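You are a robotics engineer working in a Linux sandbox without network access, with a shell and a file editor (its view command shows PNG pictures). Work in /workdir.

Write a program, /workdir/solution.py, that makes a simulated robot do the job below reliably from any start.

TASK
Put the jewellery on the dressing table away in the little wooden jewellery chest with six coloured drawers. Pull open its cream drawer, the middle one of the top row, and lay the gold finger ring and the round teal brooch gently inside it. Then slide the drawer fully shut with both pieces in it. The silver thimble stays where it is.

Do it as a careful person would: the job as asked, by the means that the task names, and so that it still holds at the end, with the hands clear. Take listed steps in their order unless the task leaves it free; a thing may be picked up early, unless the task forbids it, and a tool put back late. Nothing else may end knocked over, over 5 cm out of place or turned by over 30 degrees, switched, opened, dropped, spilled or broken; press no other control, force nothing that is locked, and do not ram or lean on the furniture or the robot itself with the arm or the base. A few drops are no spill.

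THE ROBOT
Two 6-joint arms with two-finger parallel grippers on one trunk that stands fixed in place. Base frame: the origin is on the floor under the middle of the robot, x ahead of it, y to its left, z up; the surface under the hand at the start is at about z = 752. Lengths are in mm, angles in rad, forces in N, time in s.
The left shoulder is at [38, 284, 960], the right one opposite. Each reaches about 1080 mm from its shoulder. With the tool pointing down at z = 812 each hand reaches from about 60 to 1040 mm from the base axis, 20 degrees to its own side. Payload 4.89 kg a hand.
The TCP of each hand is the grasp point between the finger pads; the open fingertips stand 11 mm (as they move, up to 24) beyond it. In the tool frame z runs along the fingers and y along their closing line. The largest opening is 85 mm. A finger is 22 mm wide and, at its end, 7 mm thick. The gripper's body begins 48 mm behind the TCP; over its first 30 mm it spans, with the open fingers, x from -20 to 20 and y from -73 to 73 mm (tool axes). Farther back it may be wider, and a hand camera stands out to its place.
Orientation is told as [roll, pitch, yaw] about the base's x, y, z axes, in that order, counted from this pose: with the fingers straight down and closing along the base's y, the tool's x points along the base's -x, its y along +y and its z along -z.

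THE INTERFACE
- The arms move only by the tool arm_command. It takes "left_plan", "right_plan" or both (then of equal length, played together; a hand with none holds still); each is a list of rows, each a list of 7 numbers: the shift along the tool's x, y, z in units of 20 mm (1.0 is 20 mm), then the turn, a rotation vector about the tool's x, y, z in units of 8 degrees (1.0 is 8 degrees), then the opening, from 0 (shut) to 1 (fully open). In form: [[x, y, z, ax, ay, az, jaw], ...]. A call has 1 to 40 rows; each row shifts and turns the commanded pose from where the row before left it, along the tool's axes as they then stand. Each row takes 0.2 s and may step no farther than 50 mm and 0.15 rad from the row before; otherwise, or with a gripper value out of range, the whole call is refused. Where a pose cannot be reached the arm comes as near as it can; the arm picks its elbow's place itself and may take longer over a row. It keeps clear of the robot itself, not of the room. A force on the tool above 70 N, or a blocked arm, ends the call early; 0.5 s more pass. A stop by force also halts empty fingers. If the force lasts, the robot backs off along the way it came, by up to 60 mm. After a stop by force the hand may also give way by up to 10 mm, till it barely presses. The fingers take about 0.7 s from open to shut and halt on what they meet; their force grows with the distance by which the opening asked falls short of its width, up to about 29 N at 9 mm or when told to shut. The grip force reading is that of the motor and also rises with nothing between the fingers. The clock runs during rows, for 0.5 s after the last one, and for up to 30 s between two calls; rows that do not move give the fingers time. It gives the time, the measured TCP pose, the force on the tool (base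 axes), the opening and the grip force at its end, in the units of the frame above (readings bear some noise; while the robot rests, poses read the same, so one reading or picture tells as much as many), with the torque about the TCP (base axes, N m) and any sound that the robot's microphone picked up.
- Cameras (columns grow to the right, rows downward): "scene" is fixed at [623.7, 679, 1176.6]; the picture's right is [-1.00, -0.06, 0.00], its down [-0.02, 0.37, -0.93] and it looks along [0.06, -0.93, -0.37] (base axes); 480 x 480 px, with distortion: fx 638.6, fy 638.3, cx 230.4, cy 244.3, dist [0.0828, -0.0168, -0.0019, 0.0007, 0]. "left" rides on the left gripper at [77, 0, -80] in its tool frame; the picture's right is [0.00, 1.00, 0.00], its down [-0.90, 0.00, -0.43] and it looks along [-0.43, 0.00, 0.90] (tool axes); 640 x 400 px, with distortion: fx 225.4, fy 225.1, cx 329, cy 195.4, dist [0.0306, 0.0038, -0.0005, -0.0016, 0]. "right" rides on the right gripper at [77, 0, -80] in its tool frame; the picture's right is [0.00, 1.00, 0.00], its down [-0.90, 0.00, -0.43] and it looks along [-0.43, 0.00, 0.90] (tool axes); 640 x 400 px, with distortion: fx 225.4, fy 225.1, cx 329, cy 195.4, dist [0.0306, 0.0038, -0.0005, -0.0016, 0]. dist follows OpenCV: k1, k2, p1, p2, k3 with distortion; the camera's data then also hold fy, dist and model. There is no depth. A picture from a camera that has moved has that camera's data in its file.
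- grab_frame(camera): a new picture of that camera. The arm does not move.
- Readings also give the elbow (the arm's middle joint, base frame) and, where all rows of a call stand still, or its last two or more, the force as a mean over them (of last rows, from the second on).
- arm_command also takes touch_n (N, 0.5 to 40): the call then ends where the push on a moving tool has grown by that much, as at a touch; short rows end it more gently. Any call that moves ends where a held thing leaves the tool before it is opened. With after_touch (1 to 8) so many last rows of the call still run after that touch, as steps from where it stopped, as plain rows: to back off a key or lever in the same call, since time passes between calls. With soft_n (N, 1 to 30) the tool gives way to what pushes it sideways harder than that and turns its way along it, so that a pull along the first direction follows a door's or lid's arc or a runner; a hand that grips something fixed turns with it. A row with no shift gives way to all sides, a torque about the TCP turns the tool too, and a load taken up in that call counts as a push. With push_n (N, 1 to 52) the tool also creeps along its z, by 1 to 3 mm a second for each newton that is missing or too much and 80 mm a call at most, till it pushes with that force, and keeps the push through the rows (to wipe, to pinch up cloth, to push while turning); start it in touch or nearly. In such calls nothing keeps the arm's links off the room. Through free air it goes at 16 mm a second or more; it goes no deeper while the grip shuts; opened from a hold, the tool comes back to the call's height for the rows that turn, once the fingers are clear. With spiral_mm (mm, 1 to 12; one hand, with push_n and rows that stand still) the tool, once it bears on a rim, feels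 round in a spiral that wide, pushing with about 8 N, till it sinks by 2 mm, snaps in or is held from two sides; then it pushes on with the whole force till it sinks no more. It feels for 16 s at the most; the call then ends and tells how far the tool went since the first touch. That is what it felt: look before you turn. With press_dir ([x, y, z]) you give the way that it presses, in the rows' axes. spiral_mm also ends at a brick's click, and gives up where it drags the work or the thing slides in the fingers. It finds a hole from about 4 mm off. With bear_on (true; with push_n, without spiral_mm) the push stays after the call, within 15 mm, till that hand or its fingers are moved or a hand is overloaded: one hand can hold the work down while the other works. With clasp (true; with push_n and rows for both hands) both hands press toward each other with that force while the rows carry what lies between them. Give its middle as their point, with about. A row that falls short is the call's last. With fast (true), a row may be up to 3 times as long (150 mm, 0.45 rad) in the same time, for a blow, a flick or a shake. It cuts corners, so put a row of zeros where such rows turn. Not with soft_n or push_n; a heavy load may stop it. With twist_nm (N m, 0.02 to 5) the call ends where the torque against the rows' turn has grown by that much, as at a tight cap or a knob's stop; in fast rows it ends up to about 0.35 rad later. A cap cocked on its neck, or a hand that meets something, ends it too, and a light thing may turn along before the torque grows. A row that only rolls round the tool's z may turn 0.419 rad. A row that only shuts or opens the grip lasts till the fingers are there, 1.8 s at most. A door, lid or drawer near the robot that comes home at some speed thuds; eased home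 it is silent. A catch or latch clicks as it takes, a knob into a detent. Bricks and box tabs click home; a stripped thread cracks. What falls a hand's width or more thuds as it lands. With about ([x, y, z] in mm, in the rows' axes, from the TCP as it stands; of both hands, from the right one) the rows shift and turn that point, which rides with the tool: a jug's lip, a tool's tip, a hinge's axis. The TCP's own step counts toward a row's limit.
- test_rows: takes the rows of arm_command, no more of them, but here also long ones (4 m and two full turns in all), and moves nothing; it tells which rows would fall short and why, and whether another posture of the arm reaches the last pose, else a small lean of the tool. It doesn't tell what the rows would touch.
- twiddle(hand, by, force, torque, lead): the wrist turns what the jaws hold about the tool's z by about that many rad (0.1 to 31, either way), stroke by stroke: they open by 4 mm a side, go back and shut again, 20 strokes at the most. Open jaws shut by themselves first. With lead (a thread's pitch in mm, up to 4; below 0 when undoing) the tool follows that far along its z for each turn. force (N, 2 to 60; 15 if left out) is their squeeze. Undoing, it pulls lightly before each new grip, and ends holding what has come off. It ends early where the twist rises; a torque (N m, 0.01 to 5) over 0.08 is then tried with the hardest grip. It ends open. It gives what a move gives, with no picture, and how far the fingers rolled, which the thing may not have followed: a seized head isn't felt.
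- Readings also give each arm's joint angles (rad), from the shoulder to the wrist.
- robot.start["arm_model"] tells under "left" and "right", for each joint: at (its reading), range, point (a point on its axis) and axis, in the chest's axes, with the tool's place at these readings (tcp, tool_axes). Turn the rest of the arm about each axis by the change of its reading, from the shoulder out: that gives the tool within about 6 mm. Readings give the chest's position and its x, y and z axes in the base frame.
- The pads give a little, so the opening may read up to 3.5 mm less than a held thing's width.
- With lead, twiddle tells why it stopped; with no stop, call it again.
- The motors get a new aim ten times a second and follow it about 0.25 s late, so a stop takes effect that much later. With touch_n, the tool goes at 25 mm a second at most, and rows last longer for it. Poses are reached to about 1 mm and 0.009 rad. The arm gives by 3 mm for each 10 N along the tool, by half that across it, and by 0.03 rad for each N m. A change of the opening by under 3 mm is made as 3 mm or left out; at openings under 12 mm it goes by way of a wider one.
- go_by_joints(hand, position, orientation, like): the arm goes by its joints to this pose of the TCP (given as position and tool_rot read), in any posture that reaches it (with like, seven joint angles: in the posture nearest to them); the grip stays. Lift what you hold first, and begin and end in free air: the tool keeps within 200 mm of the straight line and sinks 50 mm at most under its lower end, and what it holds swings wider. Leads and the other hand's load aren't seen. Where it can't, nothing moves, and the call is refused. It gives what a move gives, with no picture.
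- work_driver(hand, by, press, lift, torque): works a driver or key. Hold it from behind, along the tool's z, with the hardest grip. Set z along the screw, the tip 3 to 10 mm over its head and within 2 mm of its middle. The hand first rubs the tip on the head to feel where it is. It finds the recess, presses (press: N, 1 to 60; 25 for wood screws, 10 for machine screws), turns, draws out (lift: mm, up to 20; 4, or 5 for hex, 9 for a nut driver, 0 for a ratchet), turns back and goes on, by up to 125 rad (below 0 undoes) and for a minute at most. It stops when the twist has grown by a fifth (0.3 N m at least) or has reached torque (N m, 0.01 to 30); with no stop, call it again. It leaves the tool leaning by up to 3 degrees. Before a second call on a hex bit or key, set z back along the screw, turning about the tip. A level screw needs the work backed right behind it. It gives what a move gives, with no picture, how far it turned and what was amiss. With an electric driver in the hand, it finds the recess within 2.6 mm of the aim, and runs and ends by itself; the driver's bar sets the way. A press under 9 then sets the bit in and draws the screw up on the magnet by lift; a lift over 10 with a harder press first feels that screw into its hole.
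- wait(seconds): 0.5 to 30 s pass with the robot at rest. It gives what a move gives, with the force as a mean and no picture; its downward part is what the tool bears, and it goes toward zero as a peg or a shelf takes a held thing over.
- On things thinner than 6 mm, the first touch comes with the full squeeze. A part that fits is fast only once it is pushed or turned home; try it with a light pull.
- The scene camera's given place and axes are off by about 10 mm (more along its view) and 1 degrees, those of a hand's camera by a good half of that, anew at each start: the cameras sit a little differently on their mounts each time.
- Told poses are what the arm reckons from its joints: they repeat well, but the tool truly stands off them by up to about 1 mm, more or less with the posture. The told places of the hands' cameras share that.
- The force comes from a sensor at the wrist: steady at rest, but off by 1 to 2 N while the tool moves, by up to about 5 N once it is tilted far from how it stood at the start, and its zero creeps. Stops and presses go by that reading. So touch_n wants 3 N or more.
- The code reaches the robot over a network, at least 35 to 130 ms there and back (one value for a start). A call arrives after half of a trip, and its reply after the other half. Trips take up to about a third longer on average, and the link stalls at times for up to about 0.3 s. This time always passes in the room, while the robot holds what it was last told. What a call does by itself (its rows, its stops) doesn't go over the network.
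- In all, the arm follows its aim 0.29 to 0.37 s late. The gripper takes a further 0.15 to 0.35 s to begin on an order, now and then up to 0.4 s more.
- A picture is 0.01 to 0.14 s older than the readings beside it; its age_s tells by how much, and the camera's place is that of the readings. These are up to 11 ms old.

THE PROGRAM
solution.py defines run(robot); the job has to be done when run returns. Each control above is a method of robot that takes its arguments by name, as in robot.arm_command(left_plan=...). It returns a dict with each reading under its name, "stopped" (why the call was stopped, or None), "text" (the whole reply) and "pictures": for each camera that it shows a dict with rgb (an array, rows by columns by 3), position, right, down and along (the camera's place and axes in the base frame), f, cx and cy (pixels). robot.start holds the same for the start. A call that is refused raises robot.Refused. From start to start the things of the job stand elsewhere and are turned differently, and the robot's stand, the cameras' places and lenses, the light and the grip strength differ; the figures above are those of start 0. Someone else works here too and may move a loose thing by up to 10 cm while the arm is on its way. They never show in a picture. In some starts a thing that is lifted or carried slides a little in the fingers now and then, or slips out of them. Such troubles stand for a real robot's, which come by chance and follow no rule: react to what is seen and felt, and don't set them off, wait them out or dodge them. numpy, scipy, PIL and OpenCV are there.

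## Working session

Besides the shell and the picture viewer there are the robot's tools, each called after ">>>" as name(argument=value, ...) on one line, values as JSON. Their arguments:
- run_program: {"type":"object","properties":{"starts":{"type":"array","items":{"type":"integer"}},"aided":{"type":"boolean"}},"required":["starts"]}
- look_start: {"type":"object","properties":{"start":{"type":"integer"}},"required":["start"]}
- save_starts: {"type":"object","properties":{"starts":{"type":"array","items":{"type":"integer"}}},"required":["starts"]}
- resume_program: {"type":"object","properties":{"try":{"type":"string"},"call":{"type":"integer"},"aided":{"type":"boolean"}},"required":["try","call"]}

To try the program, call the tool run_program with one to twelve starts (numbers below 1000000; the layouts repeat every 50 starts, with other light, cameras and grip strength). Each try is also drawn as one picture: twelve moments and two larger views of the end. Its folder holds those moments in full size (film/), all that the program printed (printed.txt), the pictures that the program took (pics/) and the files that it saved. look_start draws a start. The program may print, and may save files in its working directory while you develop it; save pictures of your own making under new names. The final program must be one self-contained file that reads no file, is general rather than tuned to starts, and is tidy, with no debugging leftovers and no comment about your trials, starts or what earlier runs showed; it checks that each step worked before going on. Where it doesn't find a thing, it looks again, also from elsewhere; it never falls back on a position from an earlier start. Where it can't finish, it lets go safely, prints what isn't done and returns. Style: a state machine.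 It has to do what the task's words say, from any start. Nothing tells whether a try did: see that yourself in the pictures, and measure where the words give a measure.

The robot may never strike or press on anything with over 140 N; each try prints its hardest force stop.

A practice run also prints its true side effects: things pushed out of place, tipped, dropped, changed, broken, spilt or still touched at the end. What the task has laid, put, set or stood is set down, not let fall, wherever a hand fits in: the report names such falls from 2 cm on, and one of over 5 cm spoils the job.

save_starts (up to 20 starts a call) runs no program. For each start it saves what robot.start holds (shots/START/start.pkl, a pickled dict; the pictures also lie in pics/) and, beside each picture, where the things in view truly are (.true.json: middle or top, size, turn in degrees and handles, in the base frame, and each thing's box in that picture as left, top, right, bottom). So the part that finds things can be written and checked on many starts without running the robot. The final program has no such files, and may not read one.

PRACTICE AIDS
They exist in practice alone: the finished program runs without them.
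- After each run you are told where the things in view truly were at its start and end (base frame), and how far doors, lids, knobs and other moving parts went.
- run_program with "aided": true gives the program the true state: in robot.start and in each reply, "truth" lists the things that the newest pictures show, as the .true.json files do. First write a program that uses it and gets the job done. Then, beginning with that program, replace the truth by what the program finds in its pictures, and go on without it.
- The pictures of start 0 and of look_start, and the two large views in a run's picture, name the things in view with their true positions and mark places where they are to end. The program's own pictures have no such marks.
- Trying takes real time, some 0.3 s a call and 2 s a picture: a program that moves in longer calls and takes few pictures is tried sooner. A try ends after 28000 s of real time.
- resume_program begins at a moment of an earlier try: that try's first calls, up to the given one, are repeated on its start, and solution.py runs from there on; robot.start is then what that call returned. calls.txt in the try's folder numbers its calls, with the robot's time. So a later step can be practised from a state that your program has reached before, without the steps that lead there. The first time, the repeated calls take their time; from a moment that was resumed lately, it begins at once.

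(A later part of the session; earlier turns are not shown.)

```bash
cd /workdir && ls && wc -l parts/*.py
```

```text
__pycache__
build.sh
debug_part.py
exp_grip.py
exp_profile.py
exp_t.py
explib.py
fit0.py
holds.py
m.png
m2.png
m23.npy
m3.png
m_scene0.png
m_scene1.png
mont.py
ov.py
parts
pics
runs
shots
solution.py
start0
summ.py
t_back.py
t_coarse.py
t_plan.py
vis0.py
  129 parts/1_head.py
  213 parts/2_chest.py
  116 parts/3_pieces.py
  210 parts/4_plan.py
  548 parts/5_job.py
 1216 total
```

```bash
cd /workdir && cat parts/1_head.py parts/4_plan.py
```

```text
"""Put the ring and the brooch away in the cream drawer of the jewellery chest.

Lengths are in mm and angles in rad. A tool pose is [x, y, z, yaw, tilt] in the base frame; with a
positive tilt the fingers point ahead of the hand. The chest's own frame has its origin on the table
under the middle of the shut drawer fronts, a pointing into the chest, b to the left and z up.
"""
import itertools
from collections import Counter, namedtuple

import cv2
import numpy as np
from scipy.ndimage import map_coordinates
from scipy.optimize import least_squares
from scipy.spatial.transform import Rotation

TABLE_Z = 752.0

# The chest, in its own frame.
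FRONT_HALF = np.array([3.0, 38.0, 26.3])
FRONTS = {"teal": (85, 96), "pink": (-85, 96), "yellow": (85, 34), "blue": (0, 34), "green": (-85, 34)}
CARCASS = ((7, -130, 0), (148, 130, 130))
KNOB_Z, KNOB_LENGTH, KNOB_WIDTH = 96.0, 22.0, 14.0
DRAWER_FLOOR, DRAWER_RIM = 72.0, 109.0
PULL = 98.0

# What the arms keep out of, with a margin, in the frame of the chest as first found.
KEEP_OUT = np.array([((156, -2000, -800), (600, 2000, 2000)),    # wall
                     ((-415, 205, -800), (600, 2000, 2000)),     # wardrobe
                     ((-10, -530, 0), (160, -285, 268)),         # mirror
                     ((-25, -480, 0), (160, -330, 20)),          # mirror's foot
                     ((60, -278, 0), (160, -192, 105))], float)  # bottle
TABLE = np.array([((-250, -600, -800), (200, 220, -8)),          # its top, less what the fingertips take
                  ((-290, -600, -90), (-250, 220, -62))], float)  # the handles of its drawers
TABLE_A, TABLE_B = (-300, 150), (-600, 220)

# Hue, its tolerance (degrees) and the least saturation of each paint.
PAINTS = {"teal": (183, 17, 0.33), "pink": (347, 19, 0.16), "yellow": (47, 8, 0.62),
          "blue": (221, 19, 0.30), "green": (112, 36, 0.22)}

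Piece = namedtuple("Piece", "width height")
PIECES = {"ring": Piece(20.0, 4.0), "brooch": Piece(28.0, 10.0)}

# The gripper and its camera, in the tool frame.
FULL_OPEN = 85.0
PAD_HALF = 11.0
TOOL_DOWN = np.diag([-1.0, 1.0, -1.0])
CAMERA_AT = np.array([77.0, 0.0, -80.0])
CAMERA_AXES = np.array([[0.0, 1.0, 0.0], [-0.903, 0.0, -0.4297], [-0.4297, 0.0, 0.903]])

# Openings beyond a thing's width, and distances for the ways in and out.
KNOB_OPENING, GRASP_PLAY, RELEASE_PLAY = 40.0, 16.0, 6.0
HOVER, ENTRY, DRAWER_ENTRY, CARRY = 45.0, 150.0, 48.0, 30.0
LEAST_GAP = 4.0
SPACING = 32.0

# Turning the brooch over: the hand's lean when it takes it and when it lets go, and how near the table's edge.
TAKE_LEAN, GIVE_LEAN = np.radians(55), np.radians(70)
TURNING_A = -158.0

UP = np.array([0.0, 0.0, 1.0])


class CannotFinish(Exception):
    """The job cannot be carried on safely."""


# ---------------------------------------------------------------- geometry

def grid(*axes):
    """All combinations of the given values, one to a row."""
    return np.stack(np.meshgrid(*axes, indexing="ij"), -1).reshape(-1, len(axes)).astype(float)


def unit(v):
    return v / np.linalg.norm(v, axis=-1, keepdims=True)


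def tool_axes(pose):
    """The tool's axes, as the columns of a matrix, for one pose or for many."""
    pose = np.asarray(pose, float)
    angles = np.stack([-pose[..., 4], pose[..., 3]], -1)
    return Rotation.from_euler("yz", angles).as_matrix() @ TOOL_DOWN


def tip_length(width):
    """How far the fingertips stand beyond the TCP at this opening."""
    return np.sqrt(57.5 ** 2 - (width / 2 - 5.5) ** 2) - 33.3


def pose_with(point, in_tool, yaw, tilt):
    """The pose that puts a point of the tool at a point of the base frame."""
    pose = np.r_[point, yaw, tilt]
    pose[:3] -= tool_axes(pose) @ in_tool
    return pose


def shifted(pose, by):
    return pose + np.r_[by, 0.0, 0.0]


class Frame:
    """A level frame: an origin and a yaw."""

    def __init__(self, x, y, z, yaw):
        self.values = np.array([x, y, z, yaw], float)
        self.origin, self.yaw = self.values[:3], yaw
        self.axes = Rotation.from_rotvec(UP * yaw).as_matrix()

    def base(self, local):
        return self.origin + np.asarray(local, float) @ self.axes.T

    def local(self, base):
        return (np.asarray(base, float) - self.origin) @ self.axes

    def pose(self, a, b, z, yaw=0.0, tilt=0.0):
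        return np.r_[self.base([a, b, z]), self.yaw + yaw, tilt]


def chest_boxes(drawer_out):
    """The chest as (low corner, high corner) boxes; the last is the tray of the cream drawer."""
    knob, (thick, wide, high) = KNOB_WIDTH / 2, FRONT_HALF
    boxes = [CARCASS]
    for a, b, z in [(0, b, z) for b, z in FRONTS.values()] + [(-drawer_out, 0, KNOB_Z)]:
        boxes.append(((a, b - wide, z - high), (a + 2 * thick, b + wide, z + high)))
        boxes.append(((a - KNOB_LENGTH, b - knob, z - knob), (a, b + knob, z + knob)))
    boxes.append(((-drawer_out, -wide, KNOB_Z - high), (CARCASS[0][0], wide, DRAWER_RIM)))
    return np.array(boxes, float)


# ---------------------------------------------------------------- planning

Plan = namedtuple("Plan", "score pose")


def hand_balls(opening):
    """The gripper, its camera and the last joint as rows of x, y, z and radius in the tool frame."""
    tip, face = tip_length(opening), opening / 2
    balls = [(0, 0, -80, 30), (0, 0, -115, 40), (0, 0, -155, 42), (0, 0, -200, 45), (0, 0, -245, 58),
             (-48, 0, -118, 28), (84, 0, -94, 26), (55, 0, -115, 15)]
    for side, flank in itertools.product((-1, 1), repeat=2):
        for up, half, thick in ((6, 11, 13), (14, 11, 14), (22, 11, 14), (30, 11, 14), (38, 12.5, 15),
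                                (45, 13.5, 28), (52, 15, 33), (60, 16.5, 36), (70, 18, 40)):
            balls.append((flank * (half - 7), side * min(face + thick - 7, 66), tip - up, 7))
            if up > 40:
                balls.append((flank * (half - 7), side * face, tip - up, 7))
        balls += [(flank * 4, side * 55, -66, 16), (flank * 4, side * 30, -66, 16)]
    return np.array(balls, float)


def box_gaps(balls, frame, boxes):
    """The least gap between balls (last axis: x, y, z, radius) and boxes, for each pose."""
    points = frame.local(balls[..., :3])[..., None, :]
    outside = np.maximum(boxes[:, 0] - points, points - boxes[:, 1])
    gaps = np.linalg.norm(np.maximum(outside, 0), axis=-1) + np.minimum(outside.max(-1), 0)
    return (gaps.min(-1) - balls[..., 3]).min(-1)


def backed_off(pose, by):
    """The pose drawn back along its fingers."""
    pose = np.array(pose, float)
    pose[..., :3] -= by * tool_axes(pose)[..., 2]
    return pose


def ahead(yaw):
    return np.stack([np.cos(yaw), np.sin(yaw), np.zeros_like(yaw)], -1)


def line(start, end, count):
    return start + np.linspace(0, 1, count)[:, None] * (end - start)


class Arm:
    """Where the links of one arm lie for given tool poses."""

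    def __init__(self, start, name):
        model = start["arm_model"][name]
        points, axes, tcp = (np.array(model[key], float) for key in ("point", "axis", "tcp"))
        self.name, self.root = name, np.asarray(start["chest position"]) + points[0]
        self.offsets = (points - points[0]) @ axes[1]
        flat = points - self.offsets[:, None] * axes[1]
        self.upper, self.fore = np.linalg.norm(flat[3] - flat[2]), np.linalg.norm(flat[4] - flat[3])
        self.wrist = abs((tcp - points[5]) @ axes[5])
        self.tool = abs((tcp - points[5]) @ axes[6])

    def balls(self, poses, opening):
        """Balls that cover arm and hand, and how much reach is to spare, for each pose."""
        poses = np.atleast_2d(poses)
        axes = tool_axes(poses)
        knuckle = poses[:, :3] - self.tool * axes[..., 2] - self.root
        heading = (np.arctan2(knuckle[:, 1], knuckle[:, 0])
                   - np.arcsin(np.clip(self.offsets[5] / np.hypot(knuckle[:, 0], knuckle[:, 1]), -1, 1)))
        outward = ahead(heading)
        across = np.cross(UP, outward)
        outer = unit(np.cross(axes[..., 2], across))
        wrist = knuckle - self.wrist * outer - self.offsets[5] * across
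        span = np.linalg.norm(wrist, axis=1)
        rise = (np.arctan2(wrist[:, 2], (wrist * outward).sum(1))
                + np.arccos(np.clip((self.upper ** 2 + span ** 2 - self.fore ** 2) / (2 * self.upper * span), -1, 1)))
        elbow = self.upper * (np.cos(rise)[:, None] * outward + np.sin(rise)[:, None] * UP)
        side = across * np.sign(self.offsets[5])
        links = [(knuckle - back * outer, 50) for back in (50, 100, 125)]
        links += [(wrist + out * side, 50) for out in (-15, 40, 90)]
        links += [(elbow + part * (wrist - elbow) + 7 * side, 48) for part in np.linspace(0.12, 0.88, 7)]
        links += [(elbow + out * side, 65) for out in (10, 75, 140)]
        links += [(part * elbow + 138 * side, 60) for part in (0.5, 0.75)]
        hand = hand_balls(opening)
        centres = np.concatenate([self.root + np.stack([centre for centre, _ in links], 1),
                                  poses[:, None, :3] + hand[:, :3] @ axes.transpose(0, 2, 1)], 1)
        radii = np.broadcast_to(np.r_[[radius for _, radius in links], hand[:, 3]], centres.shape[:2])
        return np.dstack([centres, radii]), np.minimum(self.upper + self.fore - 4.0 - span, span - 185.0)


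class Planner:
    """Chooses poses and ways for one arm that are within reach and clear of the things round about."""

    def __init__(self, arm, room):
        self.arm, self.room = arm, room
        self.failed = []    # grasps that the hand did not get to

    def gaps(self, poses, opening, *obstacles):
        """The clearance of each pose from the room and the (frame, boxes) given; below 0 out of reach."""
        balls, spare = self.arm.balls(poses, opening)
        gaps = np.min([box_gaps(balls, *obstacle) for obstacle in ((self.room, KEEP_OUT), *obstacles)], 0)
        return np.where(spare < 0, np.minimum(gaps, spare), gaps)

    def approach_gaps(self, poses, opening, length, *obstacles):
        """The least clearance on the way in along the fingers."""
        return np.min([self.gaps(backed_off(poses, by), opening, *obstacles)
                       for by in np.array([0, 0.1, 0.25, 0.45, 0.7, 1]) * length], 0)

    def viewpoint(self, pose):
        """The pose, tilted no more than it takes to reach it."""
        poses = pose + np.radians(np.r_[0:41:4, -4:-29:-4])[:, None] * [0, 0, 0, 0, 1]
        spare = self.arm.balls(poses, FULL_OPEN)[1]
        return poses[np.argmax(np.minimum(spare, 8))]

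    def knob(self, chest, drawer_out):
        """A grip on the cream knob, with a tilt at which the arm can slide the drawer all the way."""
        tilts, pad = np.radians(np.arange(18, 46, 3)), [0, 0, tip_length(KNOB_WIDTH) - 9]

        def grips(out):
            return np.array([pose_with(chest.base([-out - 17, 0, KNOB_Z]), pad, chest.yaw, tilt) for tilt in tilts])

        gaps = np.min([self.approach_gaps(grips(out), KNOB_OPENING, 70) for out in (-10, PULL)], 0)
        scores = np.minimum(gaps, 30) - 10 * tilts
        return Plan(gaps[scores.argmax()], grips(drawer_out)[scores.argmax()])

    def grasp(self, point, piece, *obstacles):
        """The best way to take a piece with the fingertips down on what it lies on."""
        opening = piece.width + GRASP_PLAY
        angles = np.radians(grid(np.arange(-90, 91, 15), [0, 6, 12, 18, 24, -6, -12]))
        poses = []
        for yaw, tilt in angles:
            corner = [PAD_HALF * np.sign(tilt), 0, tip_length(opening)]
            behind = np.sign(tilt) * np.interp(abs(tilt), np.radians([6, 12, 24]), [5, 3, 1.5])
            heading = self.room.yaw + yaw
            poses.append(pose_with(point - behind * ahead(heading), corner, heading, tilt))
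        gaps = self.approach_gaps(np.array(poses), opening, ENTRY, *obstacles)
        for failed in self.failed:
            gaps[(abs(np.array(poses) - failed) < [25, 25, 25, 0.3, 0.12]).all(1)] = -1.0
        scores = np.minimum(gaps, 12) - 40 * abs(angles[:, 1]) - 1.5 * abs(angles[:, 0]) - 100 * (gaps < LEAST_GAP)
        return Plan(gaps[scores.argmax()], poses[scores.argmax()])

    def turnings(self, point, *obstacles):
        """Clear ways to turn a face-down brooch over, best first: poses to take it, swing it and let it go.

        The hand leans out over the table's edge, camera down, then spins half a turn and leans out camera up.
        """
        opening = PIECES["brooch"].width + GRASP_PLAY
        rim, plans = np.array([4.5, 0, tip_length(opening) - 4.6]), []
        for heading, spin in grid(self.room.yaw + np.radians(np.arange(-20, 21, 10)), [-np.pi, np.pi]):
            take = pose_with(point + UP * 8, rim, heading, TAKE_LEAN)
            give = pose_with(point + UP * 16, rim, heading + spin, -GIVE_LEAN)
            poses = np.r_[[take], line(shifted(take, UP * CARRY), shifted(give, UP * 20), 9), [give]]
            plans.append(Plan(self.gaps(poses, opening, (self.room, TABLE), *obstacles).min(), poses))
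        return sorted((plan for plan in plans if plan.score > LEAST_GAP), key=lambda plan: -plan.score)

    def drawer_spots(self, chest, drawer_out, piece, held_at, held_tilt):
        """Depths along the open drawer at which a piece can be laid, with the least tilted pose for each."""
        cases = grid(np.arange(24 - drawer_out, 0, 2), np.radians(np.arange(0, 35, 2)))
        poses = np.array([resting_pose(chest.base([a, 0, DRAWER_FLOOR]), chest.yaw, tilt, piece, held_at, held_tilt)
                          for a, tilt in cases])
        gaps = self.approach_gaps(poses, piece.width + RELEASE_PLAY, 2 * DRAWER_ENTRY,
                                  (chest, chest_boxes(drawer_out)[:-1]))
        costs = abs(cases[:, 1] - max(held_tilt, 0) / 2) + 100 * (gaps < LEAST_GAP)
        best = [min(np.flatnonzero(cases[:, 0] == a), key=costs.__getitem__) for a in np.unique(cases[:, 0])]
        return {cases[i, 0]: poses[i] for i in best if gaps[i] >= LEAST_GAP}

    def route(self, start, goal, opening, *obstacles, low=False):
        """Waypoints to the goal: straight if that is clear, otherwise over the top; or low for as long as can be."""
        def raised(pose, height):
            return backed_off(pose, max(self.room.origin[2] + height - pose[2], 0) / np.cos(pose[4]))

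        wanted = min(9.0 if low else 12.0, self.gaps([start, goal], opening, *obstacles).min() - 1)
        hub = self.viewpoint(self.room.pose(-170, -130, 290))
        ways = []
        if low:
            for turn in line(goal, start, 11)[1:]:
                ways.append([shifted(turn, UP * (start - turn)[2]), shifted(turn, UP * (goal - turn)[2]), goal])
        ways.append([goal])
        for height in (80, 175, 215):
            ways += [[raised(start, height), goal], [raised(goal, height), goal],
                     [raised(start, height), raised(goal, height), goal]]
        ways += [[hub, goal], [raised(start, 175), hub, raised(goal, 175), goal]]
        best = Plan(-np.inf, None)
        for way in ways:
            poses = np.concatenate([line(p, q, 16) for p, q in zip([start] + way, way)])
            gap = self.gaps(poses, opening, *obstacles).min()
            if gap >= wanted:
                return way
            best = max(best, Plan(gap, way), key=lambda plan: plan.score)
        if best.score < min(wanted, 0) - 5:
            raise CannotFinish("there is no clear way for the arm")
        return best.pose

    def parking(self, start, other_balls):
        """A pose, a straight move away, in which this arm is out of the other one's way."""
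        cases = grid([310, 370, 430], np.radians(np.arange(-60, 61, 12)), [1090, 1190, 1290])
        poses = [start] + [np.r_[(self.arm.root + r * ahead(a))[:2], z, start[3], 0]
                           for r, a, z in cases]
        now, scores = self.gaps(start, FULL_OPEN)[0], []
        for pose in poses:
            balls = self.arm.balls(pose, FULL_OPEN)[0][0]
            apart = (np.linalg.norm(balls[:, None, :3] - other_balls[:, :3], axis=2)
                     - balls[:, None, 3] - other_balls[:, 3]).min()
            way = self.gaps(line(start, pose, 12), FULL_OPEN).min()
            scores.append(min(apart, 90) + 5 * min(way - min(now, 30), 0) + min(pose[0] - 260, 0)
                          - 0.03 * np.linalg.norm(pose[:3] - start[:3]))
        return poses[int(np.argmax(scores))]


def resting_pose(point, yaw, tilt, piece, held_at, held_tilt):
    """The pose at which a held piece, or else a fingertip, just meets a level surface over the point."""
    pose = pose_with(point, held_at, yaw, tilt)
    corners = pose[:3] + grid([-PAD_HALF, PAD_HALF], [0], [tip_length(piece.width)]) @ tool_axes(pose).T
    return shifted(pose, UP * max(point[2] - corners[:, 2].min(), piece.width / 2 * abs(np.sin(tilt - held_tilt))))
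```

```bash
cd /workdir && cat parts/5_job.py
```

```text
# ---------------------------------------------------------------- moving

class Hand:
    """One hand: its moves, its grip and its camera."""

    def __init__(self, robot, name):
        self.robot, self.name, self.arm = robot, name, Arm(robot.start, name)
        self.reading, self.jaw, self.mount = robot.start, 1.0, np.zeros(6)

    @property
    def pose(self):
        _, pitch, yaw = self.reading[self.name + "_tool_rot"]
        return np.r_[self.reading[self.name + "_position"], yaw, -pitch]

    @property
    def width(self):
        return float(self.reading[self.name + "_grip_width"])

    @property
    def squeeze(self):
        return float(self.reading[self.name + "_gripper_force"])

    def plan(self, rows):
        return {self.name + "_plan": [[float(value) for value in row] + [self.jaw] for row in rows]}

    def command(self, rows, **options):
        """Play the rows. Gives the reason if they were cut short."""
        for first in range(0, len(rows), 40):
            self.reading = self.robot.arm_command(**self.plan(rows[first:first + 40]), **options)
            if self.reading["stopped"]:
                break
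        return self.reading["stopped"]

    def rows_to(self, poses):
        """The rows that lead through these poses, one to each."""
        position = self.pose[:3]
        axes = Rotation.from_euler("xyz", self.reading[self.name + "_tool_rot"]).as_matrix() @ TOOL_DOWN
        rows = []
        for pose in poses:
            turn = Rotation.from_matrix(axes.T @ tool_axes(pose)).as_rotvec()
            rows.append(np.r_[(pose[:3] - position) @ axes / 20, turn / np.radians(8)])
            position, axes = pose[:3], tool_axes(pose)
        return rows

    def can_reach(self, poses):
        return "fall short" not in self.robot.test_rows(**self.plan(self.rows_to(poses)))["text"]

    def move(self, goals, step=30.0, **options):
        """Go straight to a pose, or to several in turn, by rows of about this length; long rows ease in and out."""
        start, poses = self.pose, []
        for goal in np.atleast_2d(goals):
            way = goal - start
            if not poses:
                way[3] = (way[3] + np.pi) % (2 * np.pi) - np.pi
            count = int(np.ceil(max(np.linalg.norm(way[:3]) / step, abs(way[3:]).sum() / 0.09, 1)))
            parts = np.arange(1, count + 1) / count
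            if step > 5:
                parts = parts * parts * (3 - 2 * parts)
            poses += list(goal - (1 - parts[:, None]) * way)
            start = goal
        return self.command(self.rows_to(poses), **options)

    def settle(self, goal):
        """Take out what is left of the way to a pose. Tells whether the hand is there."""
        for _ in range(3):
            if np.linalg.norm((goal - self.pose)[:3]) < 0.8 or self.move(goal, 10):
                break
        return np.linalg.norm((goal - self.pose)[:3]) < 2.5

    def grip(self, opening):
        self.jaw = float(np.clip(opening / FULL_OPEN, 0, 1))
        self.command([np.zeros(6)])

    def pinch(self, width):
        """Close only just under a thing's width, since the full squeeze makes a thin rim spring out."""
        opening = width - 1.2
        for _ in range(5):
            self.grip(opening)
            self.command([np.zeros(6)] * 2)
            if 1.6 < self.squeeze < 8 and abs(self.width - width) < 0.9:
                return True
            opening += 0.2 if self.squeeze >= 8 else -0.2 if self.squeeze <= 1.6 else 0.0
            self.grip(width + 6)
        return False

    def holds(self, width):
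        """Whether something like that wide is between the fingers. Slack fingers are shut to find out."""
        if self.jaw > 0 and self.squeeze < 0.5:
            self.grip(0)
        return 0.6 * width < self.width < width + 5.0

    def look(self):
        return View(self.robot.grab_frame(camera=self.name)["pictures"][self.name], self.mount, self.width)


# ---------------------------------------------------------------- the job

class Job:
    """A state machine: each state is a method that returns the next state, or None at the end."""

    VISITS = {"find_chest": 1, "take_posts": 1, "calibrate": 3, "search": 12, "open_drawer": 7, "shut_drawer": 7,
              "pick": 16, "turn_over": 6}
    VIEWPOINTS = [(-120, -110, 175, 0, 0), (-120, -270, 175, 0, 0), (-190, 30, 175, 0, 0), (-170, -180, 130, 0, 0.4),
                  (-130, -110, 175, 0.9, 0), (-170, -400, 200, 0, 0), (-60, -170, 190, -0.5, 0),
                  (-150, 70, 175, -0.8, 0)]

    def __init__(self, robot):
        self.robot = robot
        self.hands = [Hand(robot, name) for name in ("left", "right")]
        self.hand = self.planner = self.chest = None
        self.drawer_out = 0.0
        self.on_table = {}      # piece -> where it lies, in the base frame
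        self.in_drawer = {}     # piece -> how far behind the drawer's face it lies
        self.others = []        # other small things on the table
        self.mistaken = []      # places that looked like a piece from afar only
        self.face_down = {}     # piece -> whether it was last seen lying on its face
        self.piece = None       # the piece being dealt with
        self.to_aside = False   # whether it is only to be moved to a better place on the table
        self.held = None        # while a piece is held: its place in the tool frame and the tilt it was taken at
        self.visits = Counter()

    def run(self):
        state = self.find_chest
        while state:
            self.visits[state.__name__] += 1
            if self.visits[state.__name__] > self.VISITS.get(state.__name__, 80):
                raise CannotFinish(f"the step '{state.__name__}' keeps failing")
            state = state()

    # -- helpers

    def obstacles(self, drawer_out=None, but=None):
        """The chest and the small things on the table, as (frame, boxes) pairs."""
        found = [(self.chest, chest_boxes(self.drawer_out if drawer_out is None else drawer_out))]
        small = [(point, 10, 22) for point in self.others]
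        small += [(point, PIECES[name].width / 2, PIECES[name].height)
                  for name, point in self.on_table.items() if name != but]
        for point, radius, height in small:
            found.append((Frame(*point[:2], self.chest.origin[2], self.chest.yaw),
                          np.array([[(-radius, -radius, 0), (radius, radius, height)]], float)))
        return found

    def travel(self, goal, step=30.0):
        """Go to a pose by a clear way. Tells whether the hand got there."""
        way = self.planner.route(self.hand.pose, goal, self.hand.width, *self.obstacles(but=self.piece),
                                 low=bool(self.held))
        return not self.hand.move(way, step) and np.linalg.norm((goal - self.hand.pose)[:3]) < 8

    def look_from(self, a, b, z, yaw=0.0, tilt=0.0):
        """A picture with open jaws from a pose in the chest's frame, or from here if that pose is not clear."""
        pose = self.planner.viewpoint(self.chest.pose(a, b, z, yaw, tilt))
        if self.planner.gaps(pose, FULL_OPEN, *self.obstacles())[0] > LEAST_GAP:
            self.travel(pose)
            if self.hand.width < FULL_OPEN - 3:
                self.hand.grip(FULL_OPEN)
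        return self.hand.look()

    def follow_chest(self, view):
        """Bring the chest's place up to date from a picture. Tells whether the picture showed it."""
        chest, _, agreeing = fit_chest([view], self.chest, self.hand.mount)
        if agreeing < 60:
            rough, score = spot_chest(view)
            if score > 1.5:
                moved, _, count = fit_chest([view], Frame(*rough.origin[:2], self.chest.origin[2], rough.yaw),
                                            self.hand.mount)
                if count > agreeing + 10:
                    chest, agreeing = moved, count
        if agreeing >= 30:
            self.chest = chest
        return agreeing >= 30

    def check_drawer(self):
        """Look at the chest, from more than one place if need be, and note how far the drawer stands out."""
        for spot in ((-60, 0, 185, 0, 0.1), (-110, 0, 185, 0, 0.2), (-170, -40, 240, 0, 0)):
            view = self.look_from(*spot)
            if self.follow_chest(view):
                out, contrast = measure_drawer(view, self.chest)
                if contrast > 0.15:
                    self.drawer_out = out
                    return
        raise CannotFinish("the chest's drawer cannot be made out")

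    def table_view(self, view, a_range=TABLE_A, b_range=TABLE_B):
        hidden = np.maximum(finger_mask(view), chest_mask(view, self.chest, self.drawer_out))
        return TopView(view, self.planner.room, a_range, b_range, 2.0, hidden)

    def note_piece(self, name, seen):
        self.on_table[name], self.face_down[name] = np.r_[seen.point[:2], self.chest.origin[2]], seen.face_down

    def note_others(self, top):
        for point in top.small_things():
            self.others = [known for known in self.others if np.linalg.norm(known - point) > 25] + [point]
        self.others = [point for point in self.others
                       if all(np.linalg.norm(point - place) > 20 for place in self.on_table.values())]

    def look_in_drawer(self, names):
        """Look into the open drawer and note which of these pieces lie there."""
        for spot in ((-5, 0, 175), (-45, 0, 165), (-25, -35, 175, 0.5)):
            view = self.look_from(*spot)
            self.follow_chest(view)
            top = TopView(view, self.chest, (6 - self.drawer_out, 25), (-38, 39), DRAWER_FLOOR + 2,
                          np.maximum(finger_mask(view), chest_mask(view, self.chest, None)))
            for name in names:
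                seen = top.find(name, on_wood=False)
                if seen:
                    self.in_drawer[name] = self.chest.local(seen.point)[0] + self.drawer_out
            names = [name for name in names if name not in self.in_drawer]
            if not names:
                return

    def plan_grasp(self, name, drawer_out=None):
        return self.planner.grasp(self.on_table[name], PIECES[name], *self.obstacles(drawer_out, but=name))

    def slide_drawer(self, to):
        """Take the knob, slide the drawer to stand out so far, let go and look at the result."""
        hand = self.hand
        if self.travel(backed_off(self.planner.knob(self.chest, self.drawer_out).pose, 55)):
            if self.follow_chest(hand.look()):
                grip = self.planner.knob(self.chest, self.drawer_out).pose
                hand.grip(KNOB_OPENING)
                if self.travel(backed_off(grip, 32), 15) and hand.settle(backed_off(grip, 32)):
                    hand.move(grip, 4, touch_n=5)
                    if np.linalg.norm((hand.pose - grip)[:3]) < 5:
                        hand.grip(0)
                        if hand.holds(KNOB_WIDTH):
                            self.guide_drawer(to)
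                        hand.grip(KNOB_OPENING)
                    hand.move(backed_off(hand.pose, 45), 15)
        self.check_drawer()

    def guide_drawer(self, to):
        """Move the held knob along the runner, slowly over the last stretch."""
        start, inward = self.hand.pose, self.chest.axes[:, 0]
        way = self.drawer_out - to
        if abs(way) > 20:
            self.hand.move(shifted(start, inward * (way - 12 * np.sign(way))), 5, soft_n=5)
        left = way - (self.hand.pose - start)[:3] @ inward
        self.hand.move(shifted(self.hand.pose, inward * left), 1.5, soft_n=5)
        self.drawer_out = max(self.drawer_out - (self.hand.pose - start)[:3] @ inward, 0.0)

    def close_look(self):
        """Hover over the piece and look again. Gives the grasp, or None if things are not as they were known."""
        hand, name, piece = self.hand, self.piece, PIECES[self.piece]
        gap, grasp = self.plan_grasp(name)
        if gap < LEAST_GAP:
            raise CannotFinish(f"the hand cannot get at the {name}")
        opening, expected, face_down = piece.width + GRASP_PLAY, self.on_table[name], self.face_down[name]
        hand.grip(opening)
        if not self.travel(backed_off(grasp, HOVER)):
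            self.planner.failed.append(grasp)
            return None
        a, b, _ = self.planner.room.local(expected).round()
        top = self.table_view(hand.look(), (a - 130, a + 130), (b - 130, b + 130))
        seen = top.find(name)
        if not seen:
            self.mistaken.append(self.on_table.pop(name))
            return None
        self.note_piece(name, seen)
        self.note_others(top)
        off = self.on_table[name] - expected
        gap = self.planner.approach_gaps(shifted(grasp, off), opening, HOVER, *self.obstacles(but=name))[0]
        if np.linalg.norm(off) > 12 or gap < LEAST_GAP / 2 or seen.face_down != face_down:
            return None
        return shifted(grasp, off)

    def grab(self, grasp, lightly):
        """Feel for the table with the fingers astride the piece, then grip. Tells whether it is held."""
        hand, name, piece = self.hand, self.piece, PIECES[self.piece]
        opening = piece.width + GRASP_PLAY
        hand.move(shifted(grasp, UP * 16), 10)
        hand.settle(shifted(grasp, UP * 16))
        hand.move(shifted(grasp, UP * 6), 4, touch_n=4)
        touched = hand.pose[2] < grasp[2] + 8 and hand.move(shifted(grasp, UP * -5), 1.2, touch_n=3)
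        level = hand.pose[2] - grasp[2]
        if not touched or level > 2.7:
            return False
        # The fingertips reach farther as they close; they are to end up just bearing on the table.
        hand.move(shifted(backed_off(hand.pose, tip_length(piece.width) - tip_length(opening)), UP * -0.7), 2)
        if lightly:
            gripped = hand.pinch(piece.width)
        else:
            hand.grip(0)
            gripped = piece.width - 2 < hand.width < piece.width + 4.5
        if not gripped:
            hand.grip(opening)
            return False
        held_at = (self.on_table.pop(name) + UP * level - hand.pose[:3]) @ tool_axes(hand.pose) * [1, 0, 1]
        self.held = held_at, hand.pose[4]
        return True

    def set_down(self, pose):
        """Lower the held piece till it rests, let go and withdraw. Tells whether it was let go in place."""
        hand, width = self.hand, PIECES[self.piece].width
        above = np.r_[hand.pose[:3], pose[3:]]
        hand.move(shifted(pose, UP * 8), 4, touch_n=4)
        if hand.holds(width) and hand.pose[2] < pose[2] + 12:
            hand.move(shifted(pose, UP * -4), 0.8, touch_n=3)
        placed = hand.pose[2] < pose[2] + 9 and hand.width > 0.6 * width
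        if placed:
            hand.grip(max(hand.width, width) + RELEASE_PLAY)
            self.held = None
        hand.move(above, 10)
        return placed

    def needs_turning(self, name):
        return self.face_down[name] and self.visits["turn_over"] < 4 and self.visits["carry_to_turn"] < 4

    def turning(self, name):
        """The poses for turning the piece over where it lies, or None if that cannot be done there."""
        point = self.on_table[name]
        if self.planner.room.local(point)[0] > TURNING_A - 10:
            for _, poses in self.planner.turnings(point, *self.obstacles(but=name)):
                if self.hand.can_reach([np.r_[poses[1, :4], 0.0], *poses]):
                    return poses
        return None

    # -- states

    def find_chest(self):
        """Lift both hands clear, then find the chest by its colours, turning the hands to look where needed."""
        for hand in self.hands:
            hand.move(np.r_[hand.pose[:2], max(hand.pose[2], TABLE_Z + 335), hand.pose[3:]])
        hint, score = spot_chest(View(self.robot.grab_frame(camera="scene")["pictures"]["scene"]))
        best = Plan(min(score, 2.5), hint)
        for sweep in (None, 0.0, -0.6, 0.6):
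            for hand in self.hands:
                if sweep is not None:
                    toward = best.pose.origin - hand.pose[:3] if best.score > 1.5 else [1, 0]
                    hand.move(np.r_[hand.pose[:3], np.clip(np.arctan2(toward[1], toward[0]) + sweep, -1.3, 1.3), 0])
                view = hand.look()
                view.mount = rough_mount([view])
                chest, score = spot_chest(view)
                best = max(best, Plan(score, chest), key=lambda plan: plan.score)
                if best.score > 2.7:
                    break
            if best.score > 2.7:
                break
        if best.score < 2.0:
            raise CannotFinish("the jewellery chest was not found")
        self.chest = Frame(*best.pose.origin[:2], TABLE_Z, best.pose.yaw)
        return self.take_posts

    def take_posts(self):
        """Choose the arm that has the most room for the job, and park the other one."""
        chest = self.chest
        over_table = [chest.pose(a, b, z) for a, b, z in grid([-210, -70], [-330, -40], [25, 250])]

        def room_for(hand):
            planner = Planner(hand.arm, chest)
            spots = planner.drawer_spots(chest, PULL, PIECES["ring"], np.array([0, 0, tip_length(20)]), 0.0)
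            table = planner.gaps([planner.viewpoint(pose) for pose in over_table], 40).min()
            return min(planner.knob(chest, 0).score, 70) + min(table, 30) + 1.5 * len(spots)

        self.hand, idle = sorted(self.hands, key=room_for, reverse=True)
        self.planner = Planner(self.hand.arm, chest)
        poses = [self.planner.viewpoint(pose) for pose in over_table + [chest.pose(-130, 0, 180, 0, 0.4)]]
        poses += [self.planner.knob(chest, out).pose for out in (0, PULL)] + [self.hand.pose]
        swept = self.hand.arm.balls(poses, FULL_OPEN)[0].reshape(-1, 4)
        idle.move(Planner(idle.arm, chest).parking(idle.pose, swept))
        return self.calibrate

    def calibrate(self):
        """Fix the chest's place and the camera's mount from several sides."""
        views = [self.look_from(-170, -90, 270)]
        views[0].mount = rough_mount(views)
        rough, score = spot_chest(views[0])
        if score > 2.0:
            self.chest = self.planner.room = Frame(*rough.origin[:2], TABLE_Z, rough.yaw)
        views += [self.look_from(*spot) for spot in ((-130, 0, 150, 0, 0.45), (-130, 30, 190, -0.5, 0.1),
                                                     (-130, -120, 175, 0.7, 0.1))]
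        chest, mount, agreeing = fit_chest(views, self.chest, rough_mount(views), calibrate=True)
        if agreeing < 200:
            return self.calibrate
        self.chest = self.planner.room = chest
        self.hand.mount = mount
        return self.search

    def search(self):
        """Look for the pieces whose place is not known: on the table, and in the drawer if it is open."""
        def missing():
            return [name for name in PIECES if name not in self.on_table and name not in self.in_drawer]

        for count, spot in enumerate(self.VIEWPOINTS):
            top = self.table_view(self.look_from(*spot))
            for name in missing():
                seen = top.find(name, self.mistaken)
                if seen:
                    self.note_piece(name, seen)
            self.note_others(top)
            if missing() and count == 1 and self.drawer_out > 40:
                self.look_in_drawer(missing())
            if not missing():
                return self.decide
        if self.drawer_out > 40 and not self.visits["shut_to_search"]:
            self.visits["shut_to_search"] += 1
            return self.shut_drawer
        raise CannotFinish("not found: the " + " and the ".join(missing()))

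    def decide(self):
        """Choose the next step from what is known."""
        waiting = [name for name in PIECES if name not in self.in_drawer]
        self.piece = None
        if not waiting:
            return self.shut_drawer if self.drawer_out > 1.5 else self.finish
        if any(name not in self.on_table for name in waiting):
            return self.search
        if self.drawer_out > PULL - 6:
            if self.plan_grasp(waiting[0]).score < LEAST_GAP:
                return self.shut_drawer
            self.piece, self.to_aside = waiting[0], self.needs_turning(waiting[0])
            if self.to_aside and self.turning(self.piece) is not None:
                return self.turn_over
            self.visits["carry_to_turn"] += self.to_aside
            return self.pick
        for name in waiting:
            if self.plan_grasp(name, PULL).score < 2 * LEAST_GAP:
                self.piece, self.to_aside = name, True
                return self.pick
        return self.open_drawer

    def open_drawer(self):
        self.slide_drawer(PULL)
        return self.decide

    def shut_drawer(self):
        self.slide_drawer(-2.0)
        return self.decide

    def pick(self):
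        """Look at the piece from close by, grip it and lift it a little."""
        grasp = self.close_look()
        if grasp is None:
            return self.decide
        gripped = self.grab(grasp, lightly=self.piece == "brooch")
        self.hand.move(backed_off(self.hand.pose, CARRY if gripped else HOVER), 8)
        if not gripped:
            return self.decide
        return self.set_aside if self.to_aside else self.lay_in

    def set_aside(self):
        """Lay the held piece on a free part of the table, clear of the open drawer and with room to turn it."""
        hand, name, piece, room = self.hand, self.piece, PIECES[self.piece], self.planner.room
        if not hand.holds(piece.width):
            return self.lost
        obstacles = self.obstacles(PULL)
        points = room.base(grid(TURNING_A + np.arange(0, 76, 25), np.arange(-300, -119, 15), [0]))
        poses = np.array([resting_pose(point, room.yaw, self.held[1], piece, *self.held) for point in points])
        gaps = self.planner.approach_gaps(poses, piece.width + GRASP_PLAY, ENTRY, *obstacles)
        scores = np.minimum(gaps, 40) - 0.05 * np.linalg.norm(points - hand.pose[:3], axis=1) - 1e3 * (gaps < LEAST_GAP)
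        if self.face_down[name]:
            scores += [30 * len(self.planner.turnings(point, *obstacles)) for point in points]
        best = scores.argmax()
        if gaps[best] < LEAST_GAP:
            raise CannotFinish(f"there is no free place to lay the {name} aside")
        if self.travel(backed_off(poses[best], CARRY), 18) and hand.holds(piece.width) and self.set_down(poses[best]):
            self.on_table[name] = points[best]
            return self.decide
        return self.retry_or_lost(self.set_aside)

    def turn_over(self):
        """Swing the face-down brooch past its edge and let it tip onto its back. It is looked for afresh after."""
        hand, name = self.hand, self.piece
        poses = None if self.close_look() is None else self.turning(name)
        if poses is None:
            return self.decide
        take, swing, give = poses[0], poses[1:-1], poses[-1]
        upright = np.r_[swing[0, :2], swing[0, 2] + HOVER, swing[0, 3], 0.0]
        if not hand.move([upright, swing[0]], 15) and self.grab(take, lightly=False):
            if not hand.move(swing[[0, -1]], 8) and self.set_down(give):
                hand.move(swing[[-1, 4]], 15)
            else:
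                here = abs(swing[:, 4] - hand.pose[4]).argmin()
                hand.move(swing[[here, 0]], 8)
                if hand.holds(PIECES[name].width) and not self.set_down(take):
                    raise CannotFinish(f"the {name} cannot be set down")
            self.held = None
        hand.move([shifted(hand.pose, UP * 15), upright], 15)
        return self.decide

    def drawer_spot(self):
        """Where to lay the held piece: the first one deep enough to leave room, the second apart from it."""
        spots = self.planner.drawer_spots(self.chest, self.drawer_out, PIECES[self.piece], *self.held)
        if not spots:
            raise CannotFinish("the hand cannot reach into the drawer")
        taken = np.array(list(self.in_drawer.values())) - self.drawer_out
        if len(taken):
            a = max(spots, key=lambda a: min(abs(a - taken).min(), SPACING) - 5 * abs(spots[a][4]) - 0.01 * a)
        else:
            a = min(spots, key=lambda a: abs(a - min(spots) - SPACING - 4))
        return spots[a]

    def lay_in(self):
        """Carry the piece over the drawer, aim by a fresh picture and lay it on the drawer's floor."""
        hand, name, width = self.hand, self.piece, PIECES[self.piece].width
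        if not (hand.holds(width) and self.travel(backed_off(self.drawer_spot(), DRAWER_ENTRY), 18)):
            return self.retry_or_lost(self.lay_in)
        before = self.chest
        self.follow_chest(hand.look())
        pose = self.drawer_spot()
        if np.linalg.norm(self.chest.origin - before.origin) > 10:
            return self.retry_or_lost(self.lay_in)
        if not (hand.settle(backed_off(pose, DRAWER_ENTRY)) and hand.holds(width) and self.set_down(pose)):
            return self.retry_or_lost(self.lay_in)
        self.look_in_drawer([name])
        return self.decide

    def retry_or_lost(self, state):
        if not self.hand.holds(PIECES[self.piece].width):
            return self.lost
        self.visits["retry"] += 1
        if self.visits["retry"] > 5:
            raise CannotFinish(f"the {self.piece} cannot be set down")
        return state

    def lost(self):
        """The piece has left the fingers: let it come to rest, then look for it."""
        print(f"The {self.piece} slipped out of the fingers; looking for it.")
        self.held, self.mistaken = None, []
        self.hand.move(backed_off(self.hand.pose, 20), 10)
        return self.decide

    def finish(self):
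        self.look_from(-170, -90, 260)
        print("Done: the ring and the brooch are in the cream drawer, and it is shut.")

    def give_up(self, reason):
        """Lay down what is held, draw the hand back and tell what is left undone."""
        try:
            if self.held:
                self.visits["retry"] = 0
                self.set_aside()
            elif self.hand and self.hand.jaw == 0:
                self.hand.grip(KNOB_OPENING)
            if self.hand and not self.held:
                self.look_from(-170, -90, 260)
        except (CannotFinish, self.robot.Refused):
            print("The hand could not be drawn back.")
        undone = [f"the {name} is not in the drawer" for name in PIECES if name not in self.in_drawer]
        undone += ["the drawer is not shut"] * int(self.drawer_out > 1.5)
        print(f"Not finished, as {reason}: " + "; ".join(undone) + ".")


def run(robot):
    job = Job(robot)
    try:
        job.run()
    except (CannotFinish, robot.Refused) as trouble:
        job.give_up(trouble)
```

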